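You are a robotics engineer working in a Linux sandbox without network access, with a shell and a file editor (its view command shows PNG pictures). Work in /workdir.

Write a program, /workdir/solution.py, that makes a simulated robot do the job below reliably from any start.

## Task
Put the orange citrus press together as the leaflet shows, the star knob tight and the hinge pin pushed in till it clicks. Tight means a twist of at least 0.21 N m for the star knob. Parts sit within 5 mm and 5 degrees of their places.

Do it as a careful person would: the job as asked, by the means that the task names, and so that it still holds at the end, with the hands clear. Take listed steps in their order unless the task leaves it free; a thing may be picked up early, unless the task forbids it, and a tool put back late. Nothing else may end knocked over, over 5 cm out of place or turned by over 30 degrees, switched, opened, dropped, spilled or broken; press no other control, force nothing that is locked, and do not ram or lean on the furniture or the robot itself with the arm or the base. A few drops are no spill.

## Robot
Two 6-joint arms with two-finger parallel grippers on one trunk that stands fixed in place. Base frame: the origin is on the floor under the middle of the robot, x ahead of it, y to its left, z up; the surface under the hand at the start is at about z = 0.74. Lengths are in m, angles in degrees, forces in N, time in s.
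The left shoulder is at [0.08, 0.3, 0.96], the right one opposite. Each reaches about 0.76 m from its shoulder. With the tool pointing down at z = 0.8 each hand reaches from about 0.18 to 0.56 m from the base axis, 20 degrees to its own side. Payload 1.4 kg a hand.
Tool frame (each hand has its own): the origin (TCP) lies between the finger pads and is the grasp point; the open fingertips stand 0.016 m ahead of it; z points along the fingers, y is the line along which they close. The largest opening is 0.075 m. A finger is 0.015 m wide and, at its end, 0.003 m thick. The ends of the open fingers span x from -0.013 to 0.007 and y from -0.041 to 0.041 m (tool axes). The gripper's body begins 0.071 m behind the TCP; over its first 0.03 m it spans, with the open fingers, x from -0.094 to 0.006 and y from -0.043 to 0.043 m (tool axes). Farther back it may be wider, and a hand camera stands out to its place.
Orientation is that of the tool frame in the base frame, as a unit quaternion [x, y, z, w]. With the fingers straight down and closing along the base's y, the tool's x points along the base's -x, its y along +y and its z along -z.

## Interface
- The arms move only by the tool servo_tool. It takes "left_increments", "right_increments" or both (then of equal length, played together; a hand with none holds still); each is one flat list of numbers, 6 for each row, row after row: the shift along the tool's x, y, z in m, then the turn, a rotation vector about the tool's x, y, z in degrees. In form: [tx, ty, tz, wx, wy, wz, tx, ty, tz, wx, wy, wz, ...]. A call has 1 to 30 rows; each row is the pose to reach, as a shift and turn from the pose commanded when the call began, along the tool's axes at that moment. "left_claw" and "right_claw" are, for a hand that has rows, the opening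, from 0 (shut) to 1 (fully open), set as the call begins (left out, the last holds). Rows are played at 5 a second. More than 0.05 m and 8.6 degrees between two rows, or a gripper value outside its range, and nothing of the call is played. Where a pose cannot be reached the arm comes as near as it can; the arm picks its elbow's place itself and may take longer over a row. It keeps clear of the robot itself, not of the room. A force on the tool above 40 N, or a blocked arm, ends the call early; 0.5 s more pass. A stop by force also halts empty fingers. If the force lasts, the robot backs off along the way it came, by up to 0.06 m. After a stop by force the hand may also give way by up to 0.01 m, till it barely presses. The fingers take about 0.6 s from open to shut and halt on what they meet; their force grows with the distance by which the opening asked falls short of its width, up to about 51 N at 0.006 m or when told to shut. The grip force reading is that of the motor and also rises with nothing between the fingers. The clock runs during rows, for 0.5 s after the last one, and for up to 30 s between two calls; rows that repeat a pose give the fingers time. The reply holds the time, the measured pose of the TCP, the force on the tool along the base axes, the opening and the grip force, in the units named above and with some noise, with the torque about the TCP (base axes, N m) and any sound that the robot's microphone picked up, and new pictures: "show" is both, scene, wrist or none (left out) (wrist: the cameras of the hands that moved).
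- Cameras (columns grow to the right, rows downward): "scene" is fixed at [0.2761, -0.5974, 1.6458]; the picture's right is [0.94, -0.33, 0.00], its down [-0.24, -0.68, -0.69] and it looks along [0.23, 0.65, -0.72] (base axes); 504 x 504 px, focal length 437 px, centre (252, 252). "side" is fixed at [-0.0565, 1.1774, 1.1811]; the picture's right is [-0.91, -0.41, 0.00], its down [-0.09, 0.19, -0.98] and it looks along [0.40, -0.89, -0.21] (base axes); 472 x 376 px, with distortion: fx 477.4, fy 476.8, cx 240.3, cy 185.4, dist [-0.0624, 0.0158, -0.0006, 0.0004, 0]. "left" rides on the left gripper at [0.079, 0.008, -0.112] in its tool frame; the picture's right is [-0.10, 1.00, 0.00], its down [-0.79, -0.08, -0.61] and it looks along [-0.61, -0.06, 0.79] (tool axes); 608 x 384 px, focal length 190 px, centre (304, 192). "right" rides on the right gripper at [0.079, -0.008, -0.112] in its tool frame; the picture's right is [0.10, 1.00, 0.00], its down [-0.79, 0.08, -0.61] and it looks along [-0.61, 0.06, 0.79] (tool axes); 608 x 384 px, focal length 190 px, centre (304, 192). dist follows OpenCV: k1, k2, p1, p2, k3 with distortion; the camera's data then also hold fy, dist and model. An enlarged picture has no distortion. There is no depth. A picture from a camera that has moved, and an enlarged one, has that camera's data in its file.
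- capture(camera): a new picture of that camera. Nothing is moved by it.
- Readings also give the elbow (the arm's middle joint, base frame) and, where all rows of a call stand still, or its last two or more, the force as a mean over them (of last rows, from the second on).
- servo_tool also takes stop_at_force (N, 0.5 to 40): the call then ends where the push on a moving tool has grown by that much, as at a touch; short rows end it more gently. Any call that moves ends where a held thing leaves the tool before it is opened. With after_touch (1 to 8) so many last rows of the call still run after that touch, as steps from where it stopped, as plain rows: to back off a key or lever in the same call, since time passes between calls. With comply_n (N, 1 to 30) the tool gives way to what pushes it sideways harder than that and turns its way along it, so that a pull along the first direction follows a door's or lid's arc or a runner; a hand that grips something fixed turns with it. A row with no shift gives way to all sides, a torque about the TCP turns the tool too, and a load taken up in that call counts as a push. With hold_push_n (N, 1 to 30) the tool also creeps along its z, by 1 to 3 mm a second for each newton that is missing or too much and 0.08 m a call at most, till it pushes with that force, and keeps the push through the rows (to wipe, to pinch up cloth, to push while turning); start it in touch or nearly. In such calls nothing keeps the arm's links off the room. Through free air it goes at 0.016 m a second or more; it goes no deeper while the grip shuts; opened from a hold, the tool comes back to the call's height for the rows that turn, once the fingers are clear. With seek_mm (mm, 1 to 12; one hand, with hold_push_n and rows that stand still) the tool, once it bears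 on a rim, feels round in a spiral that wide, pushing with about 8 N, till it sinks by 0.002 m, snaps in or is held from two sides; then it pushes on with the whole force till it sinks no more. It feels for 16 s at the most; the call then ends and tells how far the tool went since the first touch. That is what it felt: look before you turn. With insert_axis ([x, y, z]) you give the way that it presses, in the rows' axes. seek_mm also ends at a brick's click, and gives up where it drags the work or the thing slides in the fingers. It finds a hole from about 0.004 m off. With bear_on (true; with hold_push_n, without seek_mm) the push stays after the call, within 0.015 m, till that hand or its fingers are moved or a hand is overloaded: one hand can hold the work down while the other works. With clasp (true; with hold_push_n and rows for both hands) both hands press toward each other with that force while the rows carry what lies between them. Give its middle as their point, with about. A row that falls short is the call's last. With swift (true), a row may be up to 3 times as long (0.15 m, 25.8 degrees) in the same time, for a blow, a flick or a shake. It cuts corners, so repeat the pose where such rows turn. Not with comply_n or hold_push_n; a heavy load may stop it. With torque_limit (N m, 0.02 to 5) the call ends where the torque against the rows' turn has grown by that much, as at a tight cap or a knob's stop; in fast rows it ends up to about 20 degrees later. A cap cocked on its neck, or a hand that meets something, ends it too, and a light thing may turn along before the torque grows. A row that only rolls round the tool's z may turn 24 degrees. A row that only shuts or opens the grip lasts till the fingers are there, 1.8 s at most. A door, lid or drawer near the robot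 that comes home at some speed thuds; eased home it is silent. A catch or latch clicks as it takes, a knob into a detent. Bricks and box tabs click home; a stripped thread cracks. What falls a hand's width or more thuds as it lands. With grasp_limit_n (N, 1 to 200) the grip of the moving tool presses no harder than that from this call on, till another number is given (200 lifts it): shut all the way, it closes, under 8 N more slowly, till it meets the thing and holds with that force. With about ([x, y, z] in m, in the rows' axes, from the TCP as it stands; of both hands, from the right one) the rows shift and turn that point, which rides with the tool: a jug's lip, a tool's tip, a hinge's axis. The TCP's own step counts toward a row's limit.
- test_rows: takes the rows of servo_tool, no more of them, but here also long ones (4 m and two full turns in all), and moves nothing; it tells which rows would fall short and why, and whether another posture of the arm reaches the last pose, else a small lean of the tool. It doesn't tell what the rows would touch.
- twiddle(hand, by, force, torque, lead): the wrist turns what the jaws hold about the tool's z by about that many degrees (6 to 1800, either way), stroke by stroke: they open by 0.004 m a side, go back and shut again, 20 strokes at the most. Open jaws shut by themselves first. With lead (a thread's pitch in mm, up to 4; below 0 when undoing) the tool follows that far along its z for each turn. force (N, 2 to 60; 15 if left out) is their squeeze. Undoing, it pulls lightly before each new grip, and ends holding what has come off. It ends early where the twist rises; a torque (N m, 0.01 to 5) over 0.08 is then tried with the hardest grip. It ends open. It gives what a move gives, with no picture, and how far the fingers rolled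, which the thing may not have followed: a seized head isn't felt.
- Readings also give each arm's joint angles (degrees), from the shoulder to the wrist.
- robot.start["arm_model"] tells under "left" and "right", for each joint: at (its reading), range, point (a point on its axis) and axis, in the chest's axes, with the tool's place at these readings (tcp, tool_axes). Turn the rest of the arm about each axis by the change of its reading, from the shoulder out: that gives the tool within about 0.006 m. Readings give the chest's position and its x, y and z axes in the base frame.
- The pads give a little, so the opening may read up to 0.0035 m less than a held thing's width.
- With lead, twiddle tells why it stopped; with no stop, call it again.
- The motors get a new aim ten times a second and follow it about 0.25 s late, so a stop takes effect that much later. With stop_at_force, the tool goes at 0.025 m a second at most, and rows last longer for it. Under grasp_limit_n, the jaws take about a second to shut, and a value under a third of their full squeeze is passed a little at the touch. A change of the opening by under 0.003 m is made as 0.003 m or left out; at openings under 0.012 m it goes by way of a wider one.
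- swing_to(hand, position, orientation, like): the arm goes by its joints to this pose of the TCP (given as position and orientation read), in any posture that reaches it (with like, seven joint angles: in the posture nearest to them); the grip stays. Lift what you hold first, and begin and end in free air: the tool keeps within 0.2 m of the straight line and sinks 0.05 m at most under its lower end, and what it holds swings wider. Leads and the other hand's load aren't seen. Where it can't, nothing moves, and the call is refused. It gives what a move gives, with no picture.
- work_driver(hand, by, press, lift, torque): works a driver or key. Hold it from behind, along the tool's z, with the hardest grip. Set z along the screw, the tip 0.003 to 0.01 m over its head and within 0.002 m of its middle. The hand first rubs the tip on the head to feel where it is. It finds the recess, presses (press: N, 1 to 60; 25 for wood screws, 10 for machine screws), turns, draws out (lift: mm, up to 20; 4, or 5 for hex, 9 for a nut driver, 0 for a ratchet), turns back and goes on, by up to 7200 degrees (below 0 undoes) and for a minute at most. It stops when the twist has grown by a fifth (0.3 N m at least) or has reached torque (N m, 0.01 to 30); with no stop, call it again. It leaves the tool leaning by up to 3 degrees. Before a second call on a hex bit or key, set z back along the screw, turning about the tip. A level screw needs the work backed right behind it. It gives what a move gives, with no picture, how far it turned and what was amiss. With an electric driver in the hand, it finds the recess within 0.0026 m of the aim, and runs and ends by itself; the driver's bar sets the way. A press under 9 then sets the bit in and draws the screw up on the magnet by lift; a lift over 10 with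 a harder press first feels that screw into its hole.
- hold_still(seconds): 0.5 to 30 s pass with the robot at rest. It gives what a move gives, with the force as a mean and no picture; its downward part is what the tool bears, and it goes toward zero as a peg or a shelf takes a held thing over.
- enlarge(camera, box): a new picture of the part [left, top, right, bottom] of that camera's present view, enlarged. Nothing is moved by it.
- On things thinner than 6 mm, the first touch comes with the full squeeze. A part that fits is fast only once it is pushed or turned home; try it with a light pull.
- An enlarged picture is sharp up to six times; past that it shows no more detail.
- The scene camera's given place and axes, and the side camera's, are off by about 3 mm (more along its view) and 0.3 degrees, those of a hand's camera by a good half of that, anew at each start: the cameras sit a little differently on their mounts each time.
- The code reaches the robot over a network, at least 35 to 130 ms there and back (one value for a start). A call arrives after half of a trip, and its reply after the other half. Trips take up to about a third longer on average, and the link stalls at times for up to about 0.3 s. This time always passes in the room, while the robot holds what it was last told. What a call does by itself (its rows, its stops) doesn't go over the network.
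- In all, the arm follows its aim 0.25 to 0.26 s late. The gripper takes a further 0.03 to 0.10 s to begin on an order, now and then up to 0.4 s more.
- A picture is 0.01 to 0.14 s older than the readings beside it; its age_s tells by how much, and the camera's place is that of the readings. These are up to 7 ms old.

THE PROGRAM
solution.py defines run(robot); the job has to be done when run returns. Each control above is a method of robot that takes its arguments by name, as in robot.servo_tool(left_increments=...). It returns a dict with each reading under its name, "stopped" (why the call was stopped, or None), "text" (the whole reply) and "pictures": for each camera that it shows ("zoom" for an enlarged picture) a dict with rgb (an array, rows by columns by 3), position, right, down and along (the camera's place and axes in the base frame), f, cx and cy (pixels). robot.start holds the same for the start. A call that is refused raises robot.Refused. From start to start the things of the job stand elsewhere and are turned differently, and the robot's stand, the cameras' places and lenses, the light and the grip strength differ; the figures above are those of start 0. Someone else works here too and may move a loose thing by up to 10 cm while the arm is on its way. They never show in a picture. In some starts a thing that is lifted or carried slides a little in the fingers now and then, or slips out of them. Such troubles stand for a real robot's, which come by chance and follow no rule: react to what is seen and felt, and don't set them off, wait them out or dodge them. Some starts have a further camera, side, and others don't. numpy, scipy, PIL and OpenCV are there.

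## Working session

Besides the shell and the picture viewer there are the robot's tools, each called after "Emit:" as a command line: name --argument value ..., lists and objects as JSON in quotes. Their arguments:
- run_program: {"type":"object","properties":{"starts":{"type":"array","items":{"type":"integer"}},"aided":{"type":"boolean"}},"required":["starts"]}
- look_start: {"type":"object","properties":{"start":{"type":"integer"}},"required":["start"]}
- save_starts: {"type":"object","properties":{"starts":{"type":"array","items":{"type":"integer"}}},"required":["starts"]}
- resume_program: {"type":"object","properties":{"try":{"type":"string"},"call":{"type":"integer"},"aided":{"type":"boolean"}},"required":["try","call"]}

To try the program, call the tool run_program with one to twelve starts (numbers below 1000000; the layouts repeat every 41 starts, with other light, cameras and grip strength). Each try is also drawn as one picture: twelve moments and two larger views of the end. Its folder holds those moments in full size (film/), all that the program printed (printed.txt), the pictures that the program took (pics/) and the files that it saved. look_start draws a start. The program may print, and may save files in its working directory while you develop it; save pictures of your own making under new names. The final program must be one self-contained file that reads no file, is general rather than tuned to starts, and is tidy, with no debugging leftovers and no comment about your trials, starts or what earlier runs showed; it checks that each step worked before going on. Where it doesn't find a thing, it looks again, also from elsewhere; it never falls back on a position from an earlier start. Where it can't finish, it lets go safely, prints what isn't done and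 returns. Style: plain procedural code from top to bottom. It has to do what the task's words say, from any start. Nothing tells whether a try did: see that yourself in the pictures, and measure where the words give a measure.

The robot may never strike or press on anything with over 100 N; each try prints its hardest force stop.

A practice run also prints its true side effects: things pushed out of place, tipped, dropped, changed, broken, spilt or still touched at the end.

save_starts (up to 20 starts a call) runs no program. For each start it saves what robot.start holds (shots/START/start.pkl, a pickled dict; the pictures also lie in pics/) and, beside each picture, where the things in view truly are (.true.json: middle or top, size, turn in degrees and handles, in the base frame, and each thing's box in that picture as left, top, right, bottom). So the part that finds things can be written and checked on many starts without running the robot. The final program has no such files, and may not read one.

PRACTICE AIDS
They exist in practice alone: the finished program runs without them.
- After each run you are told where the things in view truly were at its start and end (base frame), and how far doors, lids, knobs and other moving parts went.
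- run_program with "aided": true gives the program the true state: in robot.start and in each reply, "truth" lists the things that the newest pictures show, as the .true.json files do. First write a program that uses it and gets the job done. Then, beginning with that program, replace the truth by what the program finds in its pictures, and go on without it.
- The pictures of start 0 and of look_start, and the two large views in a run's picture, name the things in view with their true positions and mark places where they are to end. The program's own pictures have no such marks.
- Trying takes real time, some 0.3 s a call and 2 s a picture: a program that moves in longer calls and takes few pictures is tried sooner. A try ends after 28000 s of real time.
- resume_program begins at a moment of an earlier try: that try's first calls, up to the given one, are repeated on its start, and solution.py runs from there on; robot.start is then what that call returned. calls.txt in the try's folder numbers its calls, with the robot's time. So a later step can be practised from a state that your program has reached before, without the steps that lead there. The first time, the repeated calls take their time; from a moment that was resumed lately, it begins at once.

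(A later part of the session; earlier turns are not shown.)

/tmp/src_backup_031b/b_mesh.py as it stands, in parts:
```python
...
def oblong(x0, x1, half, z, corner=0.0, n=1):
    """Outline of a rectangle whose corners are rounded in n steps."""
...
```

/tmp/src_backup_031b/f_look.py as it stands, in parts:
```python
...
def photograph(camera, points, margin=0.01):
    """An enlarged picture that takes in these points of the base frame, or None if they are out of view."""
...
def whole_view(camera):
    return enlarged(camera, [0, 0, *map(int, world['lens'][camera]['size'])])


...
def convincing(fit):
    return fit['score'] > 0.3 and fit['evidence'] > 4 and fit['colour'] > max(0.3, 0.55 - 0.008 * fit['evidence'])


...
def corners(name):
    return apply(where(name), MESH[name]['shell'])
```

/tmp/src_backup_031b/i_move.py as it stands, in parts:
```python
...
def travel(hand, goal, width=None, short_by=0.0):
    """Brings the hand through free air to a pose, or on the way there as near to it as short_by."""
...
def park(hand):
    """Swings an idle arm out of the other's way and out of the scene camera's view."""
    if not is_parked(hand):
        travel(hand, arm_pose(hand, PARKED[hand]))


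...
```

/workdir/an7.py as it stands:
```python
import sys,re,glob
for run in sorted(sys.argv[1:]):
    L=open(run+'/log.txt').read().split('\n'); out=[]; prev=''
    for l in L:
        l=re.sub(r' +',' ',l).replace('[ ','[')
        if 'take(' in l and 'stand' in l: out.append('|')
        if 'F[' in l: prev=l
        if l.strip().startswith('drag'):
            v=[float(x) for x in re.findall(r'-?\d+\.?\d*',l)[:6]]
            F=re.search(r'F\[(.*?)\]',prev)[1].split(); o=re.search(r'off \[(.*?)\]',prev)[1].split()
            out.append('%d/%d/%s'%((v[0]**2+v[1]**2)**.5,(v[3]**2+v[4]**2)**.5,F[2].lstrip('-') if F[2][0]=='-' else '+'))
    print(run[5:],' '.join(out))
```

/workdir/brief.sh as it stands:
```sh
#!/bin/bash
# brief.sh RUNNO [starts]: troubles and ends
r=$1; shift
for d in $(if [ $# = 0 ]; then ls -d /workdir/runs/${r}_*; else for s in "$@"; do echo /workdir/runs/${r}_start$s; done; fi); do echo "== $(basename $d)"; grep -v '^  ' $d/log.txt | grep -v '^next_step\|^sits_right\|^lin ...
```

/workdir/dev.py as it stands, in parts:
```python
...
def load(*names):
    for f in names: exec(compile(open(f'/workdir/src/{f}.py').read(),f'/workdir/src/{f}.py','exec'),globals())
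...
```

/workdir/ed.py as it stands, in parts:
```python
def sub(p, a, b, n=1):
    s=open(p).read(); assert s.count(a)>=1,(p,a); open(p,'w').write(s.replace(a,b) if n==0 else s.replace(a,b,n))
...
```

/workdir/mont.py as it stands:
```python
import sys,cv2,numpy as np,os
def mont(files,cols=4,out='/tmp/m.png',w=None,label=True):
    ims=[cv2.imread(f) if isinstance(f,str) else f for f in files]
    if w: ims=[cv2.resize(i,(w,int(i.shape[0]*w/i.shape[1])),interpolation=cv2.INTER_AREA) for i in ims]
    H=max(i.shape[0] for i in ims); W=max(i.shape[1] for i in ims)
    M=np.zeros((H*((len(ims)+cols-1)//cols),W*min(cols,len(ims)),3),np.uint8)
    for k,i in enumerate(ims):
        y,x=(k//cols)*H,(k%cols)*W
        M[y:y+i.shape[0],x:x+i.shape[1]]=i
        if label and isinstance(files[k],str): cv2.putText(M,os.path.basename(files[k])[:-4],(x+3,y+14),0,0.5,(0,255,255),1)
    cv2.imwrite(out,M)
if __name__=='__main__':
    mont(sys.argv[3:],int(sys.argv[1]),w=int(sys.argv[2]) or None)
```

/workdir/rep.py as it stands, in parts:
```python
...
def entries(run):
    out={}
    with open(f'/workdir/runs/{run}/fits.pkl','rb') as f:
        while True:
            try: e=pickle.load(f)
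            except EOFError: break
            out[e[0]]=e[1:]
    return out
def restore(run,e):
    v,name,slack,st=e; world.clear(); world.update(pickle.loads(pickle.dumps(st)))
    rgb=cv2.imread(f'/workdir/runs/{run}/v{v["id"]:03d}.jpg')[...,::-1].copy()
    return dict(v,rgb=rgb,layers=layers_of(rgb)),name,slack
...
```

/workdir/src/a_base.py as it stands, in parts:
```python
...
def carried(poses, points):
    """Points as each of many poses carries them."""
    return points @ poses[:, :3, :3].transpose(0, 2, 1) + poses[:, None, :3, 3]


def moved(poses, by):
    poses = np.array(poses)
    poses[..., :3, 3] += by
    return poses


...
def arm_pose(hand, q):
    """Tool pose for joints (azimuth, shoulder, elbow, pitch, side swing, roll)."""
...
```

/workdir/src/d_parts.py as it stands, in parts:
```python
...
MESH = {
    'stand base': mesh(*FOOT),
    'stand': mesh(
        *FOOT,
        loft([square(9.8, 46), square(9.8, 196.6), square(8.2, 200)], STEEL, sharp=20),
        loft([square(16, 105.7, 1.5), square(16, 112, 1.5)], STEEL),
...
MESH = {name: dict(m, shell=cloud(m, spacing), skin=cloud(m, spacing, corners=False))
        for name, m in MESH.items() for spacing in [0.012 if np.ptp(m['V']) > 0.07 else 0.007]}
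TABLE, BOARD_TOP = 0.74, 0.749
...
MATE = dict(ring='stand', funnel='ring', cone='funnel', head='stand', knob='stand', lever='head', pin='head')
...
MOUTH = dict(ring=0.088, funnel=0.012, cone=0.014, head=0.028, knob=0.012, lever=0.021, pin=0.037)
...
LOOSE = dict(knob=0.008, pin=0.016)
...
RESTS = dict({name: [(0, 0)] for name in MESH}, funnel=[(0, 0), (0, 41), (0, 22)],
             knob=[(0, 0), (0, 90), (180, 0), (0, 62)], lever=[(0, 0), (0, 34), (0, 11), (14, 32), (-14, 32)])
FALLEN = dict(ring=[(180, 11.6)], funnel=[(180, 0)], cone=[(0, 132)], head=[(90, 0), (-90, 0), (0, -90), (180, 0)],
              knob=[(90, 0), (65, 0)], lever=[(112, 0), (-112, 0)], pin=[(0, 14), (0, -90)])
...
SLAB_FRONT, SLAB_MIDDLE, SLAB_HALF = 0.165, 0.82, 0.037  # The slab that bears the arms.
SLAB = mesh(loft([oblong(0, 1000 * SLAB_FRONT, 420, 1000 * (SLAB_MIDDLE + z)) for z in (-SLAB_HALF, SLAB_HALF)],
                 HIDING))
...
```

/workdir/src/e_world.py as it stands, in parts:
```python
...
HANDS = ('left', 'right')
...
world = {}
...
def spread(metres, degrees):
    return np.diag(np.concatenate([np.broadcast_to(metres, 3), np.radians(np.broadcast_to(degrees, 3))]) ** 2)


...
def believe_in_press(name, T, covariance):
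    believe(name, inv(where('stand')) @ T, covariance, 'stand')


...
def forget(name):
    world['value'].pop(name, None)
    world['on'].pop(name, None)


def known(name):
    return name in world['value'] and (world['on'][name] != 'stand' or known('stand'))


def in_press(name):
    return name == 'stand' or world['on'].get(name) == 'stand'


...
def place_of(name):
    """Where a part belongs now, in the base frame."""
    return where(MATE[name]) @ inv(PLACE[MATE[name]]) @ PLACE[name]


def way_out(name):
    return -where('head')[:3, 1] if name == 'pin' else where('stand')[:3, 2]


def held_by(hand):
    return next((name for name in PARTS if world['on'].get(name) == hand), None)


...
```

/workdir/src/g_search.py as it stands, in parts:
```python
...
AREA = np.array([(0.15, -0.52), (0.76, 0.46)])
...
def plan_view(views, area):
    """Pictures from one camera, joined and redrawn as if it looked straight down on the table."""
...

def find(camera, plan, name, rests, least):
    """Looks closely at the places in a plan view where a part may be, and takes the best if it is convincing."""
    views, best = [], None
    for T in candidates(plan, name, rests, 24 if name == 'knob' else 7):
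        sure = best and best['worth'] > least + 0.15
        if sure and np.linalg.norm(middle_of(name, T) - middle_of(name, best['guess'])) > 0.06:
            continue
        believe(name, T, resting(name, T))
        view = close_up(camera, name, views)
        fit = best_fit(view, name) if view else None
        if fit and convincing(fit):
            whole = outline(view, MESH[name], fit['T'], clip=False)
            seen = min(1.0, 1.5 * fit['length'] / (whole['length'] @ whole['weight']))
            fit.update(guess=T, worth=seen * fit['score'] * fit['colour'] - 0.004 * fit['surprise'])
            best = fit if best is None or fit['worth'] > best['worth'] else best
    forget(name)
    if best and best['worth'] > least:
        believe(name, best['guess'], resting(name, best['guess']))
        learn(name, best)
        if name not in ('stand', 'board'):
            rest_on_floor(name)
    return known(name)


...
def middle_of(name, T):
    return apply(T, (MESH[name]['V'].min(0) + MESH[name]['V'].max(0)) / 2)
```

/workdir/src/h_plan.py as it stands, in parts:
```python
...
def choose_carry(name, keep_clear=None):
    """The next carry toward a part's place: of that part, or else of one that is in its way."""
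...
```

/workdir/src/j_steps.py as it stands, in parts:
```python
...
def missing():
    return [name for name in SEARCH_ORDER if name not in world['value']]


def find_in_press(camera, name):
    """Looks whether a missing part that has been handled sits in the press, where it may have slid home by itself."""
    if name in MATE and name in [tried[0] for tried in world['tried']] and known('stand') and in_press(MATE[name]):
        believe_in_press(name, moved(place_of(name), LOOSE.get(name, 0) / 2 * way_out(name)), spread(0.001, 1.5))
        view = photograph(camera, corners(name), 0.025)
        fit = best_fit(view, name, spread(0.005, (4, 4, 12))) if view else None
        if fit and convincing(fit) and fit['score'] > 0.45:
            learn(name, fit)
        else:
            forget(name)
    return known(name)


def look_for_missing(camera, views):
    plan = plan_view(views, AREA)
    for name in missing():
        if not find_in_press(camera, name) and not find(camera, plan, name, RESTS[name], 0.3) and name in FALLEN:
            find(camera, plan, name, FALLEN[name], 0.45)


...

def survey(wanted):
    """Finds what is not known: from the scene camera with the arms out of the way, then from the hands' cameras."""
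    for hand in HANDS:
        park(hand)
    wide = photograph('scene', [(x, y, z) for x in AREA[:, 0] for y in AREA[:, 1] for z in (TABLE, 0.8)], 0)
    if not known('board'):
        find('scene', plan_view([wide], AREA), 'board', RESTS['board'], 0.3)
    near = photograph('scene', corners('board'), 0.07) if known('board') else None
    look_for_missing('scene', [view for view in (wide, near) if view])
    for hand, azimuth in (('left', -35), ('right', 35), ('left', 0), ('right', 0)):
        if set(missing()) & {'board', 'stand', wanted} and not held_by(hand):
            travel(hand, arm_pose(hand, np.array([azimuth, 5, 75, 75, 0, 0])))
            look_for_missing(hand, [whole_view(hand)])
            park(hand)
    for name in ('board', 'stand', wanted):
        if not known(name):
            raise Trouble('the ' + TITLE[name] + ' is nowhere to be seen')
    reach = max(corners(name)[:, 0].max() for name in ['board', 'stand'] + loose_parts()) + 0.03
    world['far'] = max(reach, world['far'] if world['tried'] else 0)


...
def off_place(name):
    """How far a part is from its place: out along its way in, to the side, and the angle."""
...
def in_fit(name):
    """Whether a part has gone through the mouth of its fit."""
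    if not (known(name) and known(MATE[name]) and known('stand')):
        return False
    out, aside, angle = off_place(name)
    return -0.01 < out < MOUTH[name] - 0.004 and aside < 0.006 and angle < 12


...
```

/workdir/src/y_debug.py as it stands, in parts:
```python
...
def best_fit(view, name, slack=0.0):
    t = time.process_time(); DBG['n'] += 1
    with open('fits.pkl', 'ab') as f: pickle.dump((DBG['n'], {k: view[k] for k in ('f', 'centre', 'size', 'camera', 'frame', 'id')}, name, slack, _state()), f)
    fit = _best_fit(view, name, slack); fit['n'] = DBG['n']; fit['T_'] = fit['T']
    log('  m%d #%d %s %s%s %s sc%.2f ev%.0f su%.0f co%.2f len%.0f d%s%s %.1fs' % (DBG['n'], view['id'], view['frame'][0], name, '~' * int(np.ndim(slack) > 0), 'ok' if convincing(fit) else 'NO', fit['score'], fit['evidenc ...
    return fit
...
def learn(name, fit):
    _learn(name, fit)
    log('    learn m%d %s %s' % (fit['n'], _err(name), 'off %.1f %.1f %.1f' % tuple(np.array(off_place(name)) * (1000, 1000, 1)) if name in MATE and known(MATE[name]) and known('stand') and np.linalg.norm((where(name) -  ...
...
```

```bash
cd /workdir && ./brief.sh 032 92 43 46 48 55 57 75 78 110; python3 an7.py runs/032_* | tail -30
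```

```text
== 032_start92
(l stand 30)18 (l stand 10)77 (l stand 0)108 (l ring 30)155 (r funnel 45)194 ~ ~ (l cone 35)277 (l head 0)308 (r knob 0)341 v351 (l knob 0)359 s screw_down(left)388 tight467 (l lever 50)478 v490 (l lever 20)499 s s (l pin 10)546 push_through(l pin)572 click_pin()581 straighten_lever()600 END calls 603 sim 769s fast ['knob', 'lever', 'pin'] real 1643s cpu 98s fitted ['ring', 'funnel', 'cone', 'head', 'knob', 'lever', 'pin'] 

== 032_start43
(l stand 10)20 (l stand 0)70 (l ring 0)105 (r funnel 65)161 ~ (l cone 25)214 (l head 0)242 (r knob 0)275 v286 (l knob 0)294 s s screw_down(left)337 tight415 (l lever 30)425 v436 (l lever 20)444 s (l pin 0)475 v487 (l pin 10)496 push_through(l pin)524 s push_through(l pin)551 click_pin()566 straighten_lever()581 END calls 593 sim 806s fast ['knob', 'lever', 'pin'] real 1666s cpu 118s fitted ['ring', 'funnel', 'cone', 'head', 'knob', 'lever', 'pin'] 

== 032_start46
(l stand 10)73 (l ring 4)124 (r funnel 60)161 ~ (l cone 25)239 ~ (l head 20)290 (l knob 0)318 s screw_down(left)346 tight424 (l lever 10)437 !!lever lies otherwise than it seemed look_below(left)441 (l lever 0)441 s s s (l pin 0)505 v518 (l pin 10)526 push_through(l pin)551 s push_through(l pin)588 click_pin()599 straighten_lever()616 END calls 628 sim 765s fast ['knob', 'lever', 'pin'] real 1792s cpu 87s fitted ['ring', 'funnel', 'cone', 'head', 'knob', 'lever', 'pin'] 

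== 032_start48
(l stand 10)24 (l stand 0)58 (l ring 4)101 (r funnel 40)136 ~ (l cone 35)181 (l head 0)216 (l knob 0)246 s screw_down(left)278 tight356 (l lever 20)367 s (r pin 0)405 v416 (l pin 10)424 push_through(l pin)445 click_pin()454 straighten_lever()472 END calls 484 sim 673s fast ['knob', 'lever', 'pin'] real 1413s cpu 74s fitted ['ring', 'funnel', 'cone', 'head', 'knob', 'lever', 'pin'] 

== 032_start55
(l stand 10)21 (l stand 0)61 (l ring 4)92 (r funnel 40)126 ~ (l cone 30)176 (l head 0)208 (l knob 0)239 s screw_down(left)265 tight342 (l lever 20)352 s (r pin 0)389 v402 (l pin 0)411 push_through(l pin)432 s push_through(l pin)460 s push_through(l pin)485 s push_through(l pin)514 s push_through(l pin)540 click_pin()554 straighten_lever()572 END calls 584 sim 816s fast ['knob', 'lever', 'pin'] real 1847s cpu 84s fitted ['ring', 'funnel', 'cone', 'head', 'knob', 'lever', 'pin'] 

== 032_start57
(l stand 30)20 (l stand 0)75 (r ring 30)132 v144 (l ring 30)153 (r funnel 55)195 ~ (l cone 40)245 (l head 10)280 v290 (l head 30)299 (l knob 0)337 s screw_down(left)368 tight446 (l lever 76)459 v470 (l lever 20)479 !!lever lost look_below(left)484 (r lever 40)489 v504 (l lever 20)512 s (r pin 10)546 v560 (l pin 10)568 push_through(l pin)595 s push_through(l pin)621 click_pin()640 straighten_lever()658 END calls 667 sim 970s fast ['knob', 'lever', 'pin'] real 1913s cpu 126s fitted ['ring', 'funnel', 'cone', 'head', 'knob', 'lever', 'pin'] 

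== 032_start75
(l stand 10)22 (l stand 0)48 (l ring 4)85 (r funnel 50)125 ~ ~ ~ (l cone 35)276 (l head 0)310 (r knob 110)346 !!star knob lost look_below(right)351 (r knob 70)353 v361 (l knob 40)369 v383 (l knob 0)392 s screw_down(left)416 tight494 (r lever 47)506 v520 (l lever 20)529 !!lever lost look_below(left)536 (l lever 20)541 s (r pin 10)580 v592 (l pin 10)600 push_through(l pin)627 click_pin()642 straighten_lever()661 END calls 673 sim 940s fast ['knob', 'lever', 'pin'] real 1846s cpu 164s fitted ['ring', 'funnel', 'cone', 'head', 'knob', 'lever', 'pin'] 

== 032_start78
(l stand 10)22 (l ring 30)54 (r funnel 45)99 ~ (r cone 40)142 (l head 0)169 (r knob 0)205 v219 (l knob 0)227 s screw_down(left)260 tight342 (r lever 60)353 v365 (l lever 20)374 s (r pin 0)411 v420 (l pin 10)429 push_through(l pin)458 click_pin()468 straighten_lever()484 END calls 487 sim 733s fast ['knob', 'lever', 'pin'] real 1449s cpu 101s fitted ['ring', 'funnel', 'cone', 'head', 'knob', 'lever', 'pin'] 

== 032_start110
(l stand 20)27 (l ring 30)66 (r funnel 90)100 v114 !!right arm was stopped on its way look_below(right)117 (l funnel 45)128 ~ (r cone 50)169 (l head 0)209 (r knob 0)244 v255 (l knob 0)263 !!star knob lost look_below(left)270 (l knob 0)272 s s screw_down(left)316 tight391 (r lever 61)401 v411 (l lever 20)420 s (r pin 10)459 v469 (l pin 10)477 push_through(l pin)502 click_pin()511 straighten_lever()527 END calls 530 sim 871s fast ['knob', 'lever', 'pin'] real 1681s cpu 125s fitted ['ring', 'funnel', 'cone', 'head', 'knob', 'lever', 'pin'] 

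032_start109 | 1/0/8 0/0/5 0/0/12 7/1/5 10/1/9 16/2/12 12/3/18 13/3/17 14/2/11 12/2/17 10/2/15 6/1/15 0/1/18 3/1/+ 1/1/+ | 2/0/8 1/0/12 5/0/5 3/0/9 1/0/14 2/0/19 0/0/11 3/0/15 1/0/15 3/0/17 2/0/+ 1/0/+
032_start110 | 0/0/9 0/0/11 0/0/10 0/0/10 13/1/13 3/0/18 3/0/12 2/0/16 0/0/14 2/0/14 2/0/14 1/0/18 1/0/+ 0/0/+
032_start146 | 1/0/8 1/0/13 1/0/12 2/0/12 4/0/10 3/0/19 2/0/12 1/0/14 1/0/13 2/0/17 1/0/18 1/0/+ 0/0/+
032_start43 | 2/0/8 1/0/4 1/0/12 0/0/13 5/0/7 13/2/12 18/2/11 17/2/11 16/2/16 16/2/9 8/1/16 5/0/13 7/1/16 6/0/15 6/0/17 3/0/18 2/0/17 2/0/+ 0/0/+ | 1/0/13 2/0/7 3/0/14 3/0/13 0/0/11 0/0/15 2/0/12 3/0/15 0/0/13 1/0/12 1/0/+ 1/0/+
032_start46 | 2/1/3 2/0/6 2/0/8 2/0/10 9/1/17 17/2/14 16/2/9 16/2/12 16/2/12 15/2/7 13/1/15 9/1/12 7/1/17 7/1/16 8/1/12 7/1/11 6/1/13 7/1/16 4/1/+ 0/1/+
032_start48 | 0/0/13 5/0/6 8/1/6 10/1/6 10/2/12 8/1/19 8/1/14 8/1/16 8/1/17 7/1/13 2/0/+ 2/0/4 | 1/0/10 1/0/11 1/0/17 9/1/9 16/2/8 16/2/12 15/2/19 6/1/10 6/0/14 4/0/15 5/0/16 2/0/15 2/0/13 2/0/19 2/0/10 1/0/4 0/0/+
032_start55 | 1/0/9 0/0/12 0/0/16 3/0/8 2/0/16 0/0/16 1/0/9 3/0/8 1/0/11 1/0/15 2/0/13 1/0/14 1/0/12 1/0/+ 0/0/+ | 1/0/12 1/0/8 4/0/13 1/0/13 1/0/13 0/0/13 0/0/16 0/0/17 1/0/2 0/0/2
032_start57 | 0/0/2 0/0/11 0/0/12 0/0/12 9/1/8 13/2/12 18/3/8 16/4/13 16/3/12 15/3/12 19/3/6 13/4/14 25/4/4 25/4/9 10/4/14 19/3/6 19/3/11 19/3/12 18/3/10 17/3/11 6/0/+ 0/0/+ | 2/0/7 1/0/11 1/0/12 0/0/17 7/0/9 17/2/12 16/2/14 15/2/14 21/2/6 20/2/11 19/2/12 18/2/11 6/1/15 6/0/15 8/0/17 8/0/18 5/0/18 4/0/17 3/0/16 1/0/12 1/0/12 1/0/2 0/0/4
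032_start75 | 1/0/12 4/0/10 6/0/10 5/0/9 6/1/9 6/1/15 2/0/2 0/0/+ | 0/0/13 2/0/5 4/0/8 4/0/16 0/0/11 2/0/17 1/0/12 3/0/19 1/0/12 1/0/20 2/0/18 2/0/+ 1/0/+
032_start76 | 1/0/9 1/0/10 1/0/15 6/0/10 4/0/14 2/0/13 1/0/16 3/0/11 6/0/4 3/0/7 4/0/13 6/0/14 4/0/14 4/0/14 2/1/+ 1/1/+ | 1/0/12 1/0/7 0/0/14 3/0/13 2/0/12 1/0/14 0/0/17 1/0/16 1/0/18 1/0/+ 0/0/+
032_start78 | 1/0/8 0/0/8 0/0/10 0/0/11 10/0/11 4/0/16 1/0/16 1/0/17 2/0/6 3/0/4 0/0/1
032_start92 | 1/0/9 1/0/8 0/0/15 10/1/7 25/3/4 22/3/9 4/2/14 10/1/14 20/3/9 18/3/6 16/3/11 14/2/13 19/3/4 18/3/11 17/4/11 16/3/11 15/3/14 19/3/3 17/3/11 17/3/12 16/3/10 16/3/13 4/0/+ 1/0/+ | 0/0/4 0/0/12 10/1/11 20/2/8 19/3/15 18/2/8 18/2/11 17/2/12 4/0/1 0/0/1 | 0/0/8 0/0/14 8/1/9 18/2/11 18/2/8 17/2/14 15/2/12 19/2/11 16/2/11 5/1/16 9/0/16 7/0/17 5/0/10 5/0/18 1/0/16 2/0/11 0/0/13 1/0/+ 0/0/+
```

```bash
cd /workdir && cp -r src /tmp/src_backup_032 && python3 - <<'P'
from ed import sub
sub('src/d_parts.py',"oblong(0, 1000 * SLAB_FRONT, 420,","oblong(0, 1000 * SLAB_FRONT, 450,")
sub('src/g_search.py','''            fit.update(guess=T, worth=seen * fit['score'] * fit['colour'] - 0.004 * fit['surprise'])
''','''            unlikely = 0.004 * fit['surprise'] + 1.5 * max(astray(name, T) - 0.06, 0)
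            fit.update(guess=T, worth=seen * fit['score'] * fit['colour'] - unlikely)
''')
sub('src/g_search.py','''def find(camera, plan, name, rests, least):''','''def astray(name, T):
    """How far a loose part at T would be from the board and the stand, between which the parts are handled."""
    if name not in MATE or not known('board') or not known('stand'):
        return 0.0
    return np.linalg.norm(np.vstack([corners('board'), corners('stand')]) - middle_of(name, T), axis=1).min()


def find(camera, plan, name, rests, least):''')
sub('src/j_steps.py','''    """Looks whether a missing part that has been handled sits in the press, where it may have slid home by itself."""
    if name in MATE and name in [tried[0] for tried in world['tried']] and known('stand') and in_press(MATE[name]):
        believe_in_press(name, moved(place_of(name), LOOSE.get(name, 0) / 2 * way_out(name)), spread(0.001, 1.5))
        view = photograph(camera, corners(name), 0.025)
        fit = best_fit(view, name, spread(0.005, (4, 4, 12))) if view else None
        if fit and convincing(fit) and fit['score'] > 0.45:
            learn(name, fit)
        else:
            forget(name)
    return known(name)


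def look_for_missing(camera, views):
    plan = plan_view(views, AREA)
    for name in missing():
        if not find_in_press(camera, name) and not find(camera, plan, name, RESTS[name], 0.3) and name in FALLEN:
            find(camera, plan, name, FALLEN[name], 0.45)
''','''    """Looks whether a missing part that has been handled sits in the press, home or anywhere on its way in."""
    if name not in set(MATE) & {tried[0] for tried in world['tried']} or not known('stand') or not in_press(MATE[name]):
        return False
    outs = np.arange(LOOSE.get(name, 0) / 2, MOUTH[name], 0.012)
    guesses = moved([place_of(name)] * len(outs), outs[:, None] * way_out(name))
    view, fits = photograph(camera, carried(guesses, MESH[name]['shell']).reshape(-1, 3), 0.025), []
    for guess in guesses if view else ():
        believe_in_press(name, guess, spread(0.001, 1.5))
        fits.append(dict(best_fit(view, name, spread(0.005, (4, 7, 12))), guess=guess))
    forget(name)
    fits = [fit for fit in fits if convincing(fit) and fit['score'] > 0.45]
    if fits:
        best = max(fits, key=lambda fit: fit['evidence'])
        believe_in_press(name, best['guess'], spread(0.001, 1.5))
        learn(name, best)
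    return known(name)


def look_for_missing(camera, views, least=0.3):
    plan = plan_view(views, AREA)
    for name in missing():
        if not find_in_press(camera, name) and not find(camera, plan, name, RESTS[name], least) and name in FALLEN:
            find(camera, plan, name, FALLEN[name], max(least, 0.45))
''')
sub('src/j_steps.py','''def survey(wanted):
    """Finds what is not known: from the scene camera with the arms out of the way, then from the hands' cameras."""
    for hand in HANDS:
        park(hand)
    wide = photograph('scene', [(x, y, z) for x in AREA[:, 0] for y in AREA[:, 1] for z in (TABLE, 0.8)], 0)
    if not known('board'):
        find('scene', plan_view([wide], AREA), 'board', RESTS['board'], 0.3)
    near = photograph('scene', corners('board'), 0.07) if known('board') else None
    look_for_missing('scene', [view for view in (wide, near) if view])
    for hand, azimuth in (('left', -35), ('right', 35), ('left', 0), ('right', 0)):
        if set(missing()) & {'board', 'stand', wanted} and not held_by(hand):
            travel(hand, arm_pose(hand, np.array([azimuth, 5, 75, 75, 0, 0])))
            look_for_missing(hand, [whole_view(hand)])
            park(hand)
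''','''def look_from_afar(least):
    wide = photograph('scene', [(x, y, z) for x in AREA[:, 0] for y in AREA[:, 1] for z in (TABLE, 0.8)], 0)
    if not known('board'):
        find('scene', plan_view([wide], AREA), 'board', RESTS['board'], 0.3)
    near = photograph('scene', corners('board'), 0.07) if known('board') else None
    look_for_missing('scene', [view for view in (wide, near) if view], least)


def survey(wanted):
    """Finds what is not known: from the scene camera with the arms out of the way, then from the hands' cameras.

    After trouble, a faint likeness in the scene camera's picture counts only if the hands' cameras find nothing."""
    for hand in HANDS:
        park(hand)
    look_from_afar(0.6 if world['troubles'] else 0.3)
    for hand, azimuth in (('left', -35), ('right', 35), ('left', 0), ('right', 0)):
        if set(missing()) & {'board', 'stand', wanted} and not held_by(hand):
            travel(hand, arm_pose(hand, np.array([azimuth, 5, 75, 75, 0, 0])))
            look_for_missing(hand, [whole_view(hand)])
            park(hand)
    if set(missing()) & {'board', 'stand', wanted}:
        look_from_afar(0.3)
''')
P
cat dev.py | head -60; cat mkres.py; cat src/z_until.py src/z_u.py; cat tp.py
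```

```text
import sys,os,json,pickle,glob,time
sys.path.insert(0,'/workdir')
from mont import mont
def load(*names):
    for f in names: exec(compile(open(f'/workdir/src/{f}.py').read(),f'/workdir/src/{f}.py','exec'),globals())
load('a_base','b_mesh','c_fit','c_match','d_parts')
np.set_printoptions(precision=3,suppress=True,linewidth=200)
TN=dict(ring='ring arm',head='fork head',lever='press lever',pin='hinge pin',knob='star knob',cone='reamer cone',funnel='juice funnel',stand='citrus press stand')
def true_pose(n,t):
    m=MESH[n]; lo=m['V'].min(0); lo[2]=0 if n in('stand','cone') else lo[2]; c=(m['V'].max(0)+lo)/2
    return pose(rot('z',t['yaw']+(90 if n=='pin' else 0)),t['centre'])@shift(*-c)
def dots(img,view,m,T,others=(),M=None,count=300,col=None):
    s=outline(view,m,T,others,count)
    if s is None: return img
    uv=project(view,apply(T,s['points']))
    if M is not None: uv=uv@M[:,:2].T+M[:,2]
    for (u,v),r,b in zip(uv,s['red'],s['bright']):
        cv2.circle(img,(int(round(u*16)),int(round(v*16))),10,col or ((0,255,0) if r else (255,255,0) if b else (255,0,255)),-1,cv2.LINE_AA,4)
    return img
def show(view,m,T,others=(),out=330):
    uv=project(view,apply(T,m['V'])); c=(uv.max(0)+uv.min(0))/2; h=(uv.max(0)-uv.min(0)).max()/2*1.1
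    M=np.array([[out/2/h,0,out/2-c[0]*out/2/h],[0,out/2/h,out/2-c[1]*out/2/h]])
    return dots(cv2.warpAffine(view['rgb'][...,::-1],M,(out,out),flags=cv2.INTER_CUBIC),view,m,T,others,M)
def load_pic(path):
    j=json.load(open(path[:-4]+'.json')); j['rgb']=cv2.imread(path)[...,::-1].copy(); return j
def cov(p,a): return np.diag(np.concatenate([np.broadcast_to(p,3),np.radians(np.broadcast_to(a,3))])**2)
def rpose(r,h): return pose(Rotation.from_quat(r[h+'_orientation']).as_matrix(),r[h+'_position'])
"""mkres.py RUNDIR CALL -> src/y_state.py (state at that next_step). Without CALL lists the calls."""
import sys,pickle,base64,zlib
f=open('runs/%s/steps.pkl'%sys.argv[1],'rb'); S=[]
try:
    while True: S.append(pickle.load(f))
except EOFError: pass
if len(sys.argv)<3: print([(c,[n[0] for n,o in s['on'].items() if o=='stand']) for c,s in S]); sys.exit()
if not [x for x in S if x[0]==int(sys.argv[2])]:
    f=open('runs/%s/fits.pkl'%sys.argv[1],'rb'); S=[]
    try:
        while True: e=pickle.load(f); S.append((e[1]['id'],e[4]))
    except EOFError: pass
c,s=[x for x in S if x[0]==int(sys.argv[2])][0]
open('src/y_state.py','w').write('''
import base64, zlib
def begin(robot):
    world.update({}, **pickle.loads(zlib.decompress(base64.b64decode(%r))))
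    world['robot'] = _Spy(robot); DBG['calls'] = %d
_rise = rise
def rise(hand, by):
    DBG['rises'] = DBG.get('rises', 0) + 1
    if DBG['rises'] > 2: _rise(hand, by)
'''%(base64.b64encode(zlib.compress(pickle.dumps(s))).decode(),c))


_next_step = next_step
def next_step():
    if is_done(UNTIL): raise SystemError('done')
    return _next_step()
UNTIL='funnel'
from dev import *
import dev
load('e_world','f_look','g_search','h_plan','i_move'); from dev import *
def state(run,call):
    f=open(f'runs/{run}/steps.pkl','rb')
    while True:
        c,s=pickle.load(f)
        if c>=call: world.clear(); world.update(s); return c
def lean(g): return int(round(np.degrees(np.arccos(-g['T'][2,2]))))
```

```bash
cd /workdir && ./brief.sh 032 146 76; grep -n "next_step\|survey" runs/032_start146/log.txt | head -20;  grep -n "next_step\|survey" runs/032_start76/log.txt | head -20
```

```text
== 032_start146
(l stand 10)26 (l ring 4)61 (r funnel 35)96 ~ (l cone 40)150 (l head 10)185 TROUBLE no hand can take the star knob and bring it on look_below(left)217 TROUBLE no hand can take the star knob and bring it on TROUBLE no hand can take the star knob and bring it on TROUBLE no hand can take the star knob and bring it on TROUBLE no hand can take the star knob and bring it on END calls 243 sim 281s fast [] real 652s cpu 48s fitted ['ring', 'funnel', 'cone', 'head'] 

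== 032_start76
(l stand 10)21 (l stand 0)63 (l ring 4)95 (r funnel 55)129 ~ (l cone 40)176 (l head 20)205 TROUBLE no hand can take the star knob and bring it on look_below(left)239 TROUBLE no hand can take the star knob and bring it on TROUBLE no hand can take the star knob and bring it on TROUBLE no hand can take the star knob and bring it on TROUBLE no hand can take the star knob and bring it on END calls 269 sim 292s fast [] real 687s cpu 57s fitted ['ring', 'funnel', 'cone', 'head'] 

3:next_step() #2
4:survey(ring) #2
64:next_step() #26
145:next_step() #61
232:next_step() #96
351:next_step() #150
431:next_step() #185
511:next_step() #215
542:next_step() #220
543:survey(knob) #220
559:next_step() #228
562:next_step() #228
563:survey(knob) #228
574:next_step() #232
577:next_step() #232
578:survey(knob) #232
596:next_step() #239
599:next_step() #239
600:survey(knob) #239
610:next_step() #243
3:next_step() #2
4:survey(ring) #2
64:next_step() #21
163:next_step() #63
235:next_step() #95
315:next_step() #129
420:next_step() #176
492:next_step() #205
582:next_step() #237
613:next_step() #242
614:survey(knob) #242
641:next_step() #249
644:next_step() #249
645:survey(knob) #249
672:next_step() #255
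675:next_step() #255
676:survey(knob) #255
704:next_step() #262
707:next_step() #262
708:survey(knob) #262
```

```bash
cd /workdir && cat > tfip.py <<'P'
import sys
from rep import *
import dev
load('i_move','j_steps'); from dev import *
run=sys.argv[1]; E=entries(run)
for n in map(int,sys.argv[2:]):
    v,name,slack=restore(run,E[n]); forget(name)
    dev.photograph=lambda *a:v
    ok=dev.find_in_press('x',name)
    print(n,name,ok, np.array(off_place(name))*(1000,1000,1) if ok else '', in_fit(name))
    if ok:
        f=best_fit(v,name); print(f['score'],f['evidence'])
        t=time.time(); w=choose_carry(name); print(w['hand'],w['grasp']['width'],np.degrees(np.arccos(-w['grasp']['T'][2,2])),w['cost'],w['spot'] is None,time.time()-t)
P
python3 tfip.py 032_start109 161 169 184 199 214
```

```text
161 ring False  False
169 ring True [78.243  4.403 13.436] False
0.7483938830558008 89.75691506171233
left 0.011 29.999999999999993 2.3579342183784227 True 0.16808152198791504
184 ring False  False
199 ring True [42.915  3.857 17.346] False
0.869237160228535 30.405518357498803
left 0.011 29.999999999999993 2.2998360071679924 True 0.17723679542541504
214 ring True [80.582  2.169 12.948] False
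0.7134585939187199 84.51566540074887
left 0.011 29.999999999999993 2.3615354292127084 True 0.1783154010772705
```

```bash
cd /workdir && ./mk.sh y_debug.py && timeout 500 python3 fake.py 23 2>&1 | tail -5; grep -v '^  ' /tmp/fk/log.txt | tail -12; cat tsearch3.py | head -40
```

```text
2582 ../solution.py
   EXTRA heard snap
  #362 s l n24  off [0. 0. 0.] 0.0 F[0 0 0] tq0.95 w40.0 
END calls 362 sim 483s fast ['knob', 'lever', 'pin'] real 60s cpu 61s fitted ['ring', 'funnel', 'cone', 'head', 'knob', 'lever', 'pin']
take(left pin lean10 w22) #318
bring(left pin .) #329
line_up(left pin . 0.04) #333
slide_in(left pin .) #335
push_through(left pin .) #337
leave(left pin) #342
next_step() #346
click_pin() #346
next_step() #359
straighten_lever() #359
next_step() #361
END calls 362 sim 483s fast ['knob', 'lever', 'pin'] real 60s cpu 61s fitted ['ring', 'funnel', 'cone', 'head', 'knob', 'lever', 'pin']
from tsearch2 import *
import dev
ims=[]
_bf=dev.best_fit
for s in map(int,sys.argv[1:]):
    V,tr=setup(s); plan=plan_view([V['area'],V['board']],AREA); out=[]
    def photo(camera,pts,m):
        best=None
        for k in ('area','board','stand','lever','ring','funnel','cone','head','pin','knob'):
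            if k not in V: continue
            v=V[k]; uv=project(v,apply(inv(v['camera']),pts))
            if ((uv>0)&(uv<v['size'])).all(1).mean()>.97 and (best is None or v['f']>best['f']): best=v
        return best or V['area']
    dev.photograph=photo
    for n in ('board','stand','ring','lever','head','funnel','cone','pin','knob'):
        fits=[]
        def bf(view,name,slack=0.): f=_bf(view,name,slack); f['view']=view; f['c']=apply(where(view['frame'])@f['T'],cen(name)); fits.append(f); return f
        dev.best_fit=bf
        t=time.time(); ok=find('scene',plan,n,RESTS[n],.3); tt=tr.get(TN[n])
        if not tt: continue
        e=1000*np.linalg.norm(apply(where(n),cen(n))-tt['centre']) if ok else -1
        W=lambda f:f.get('worth',0)
        good=[f for f in fits if np.linalg.norm(f['c']-tt['centre'])<.017]; bad=[f for f in fits if np.linalg.norm(f['c']-tt['centre'])>.05]
        g=max(good,key=W) if good else None
        out.append(f"{n}:{e:.0f}"+(' %.2f'%W(g) if g else ' NOGOOD')+(' b%.2f'%max(map(W,bad)) if bad and max(map(W,bad))>.2 else '')+f" {time.time()-t:.0f}s")
        if (e<0 or e>16 or not g or W(g)<.37 or n=='lever' and W(g)<.5) and fits:
            f=max(fits,key=W); ims.append(show(f['view'],MESH[n],f['T'],out=400))
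    print(s,' | '.join(out),flush=True)
if ims: mont(ims[:12],4,w=400)
```

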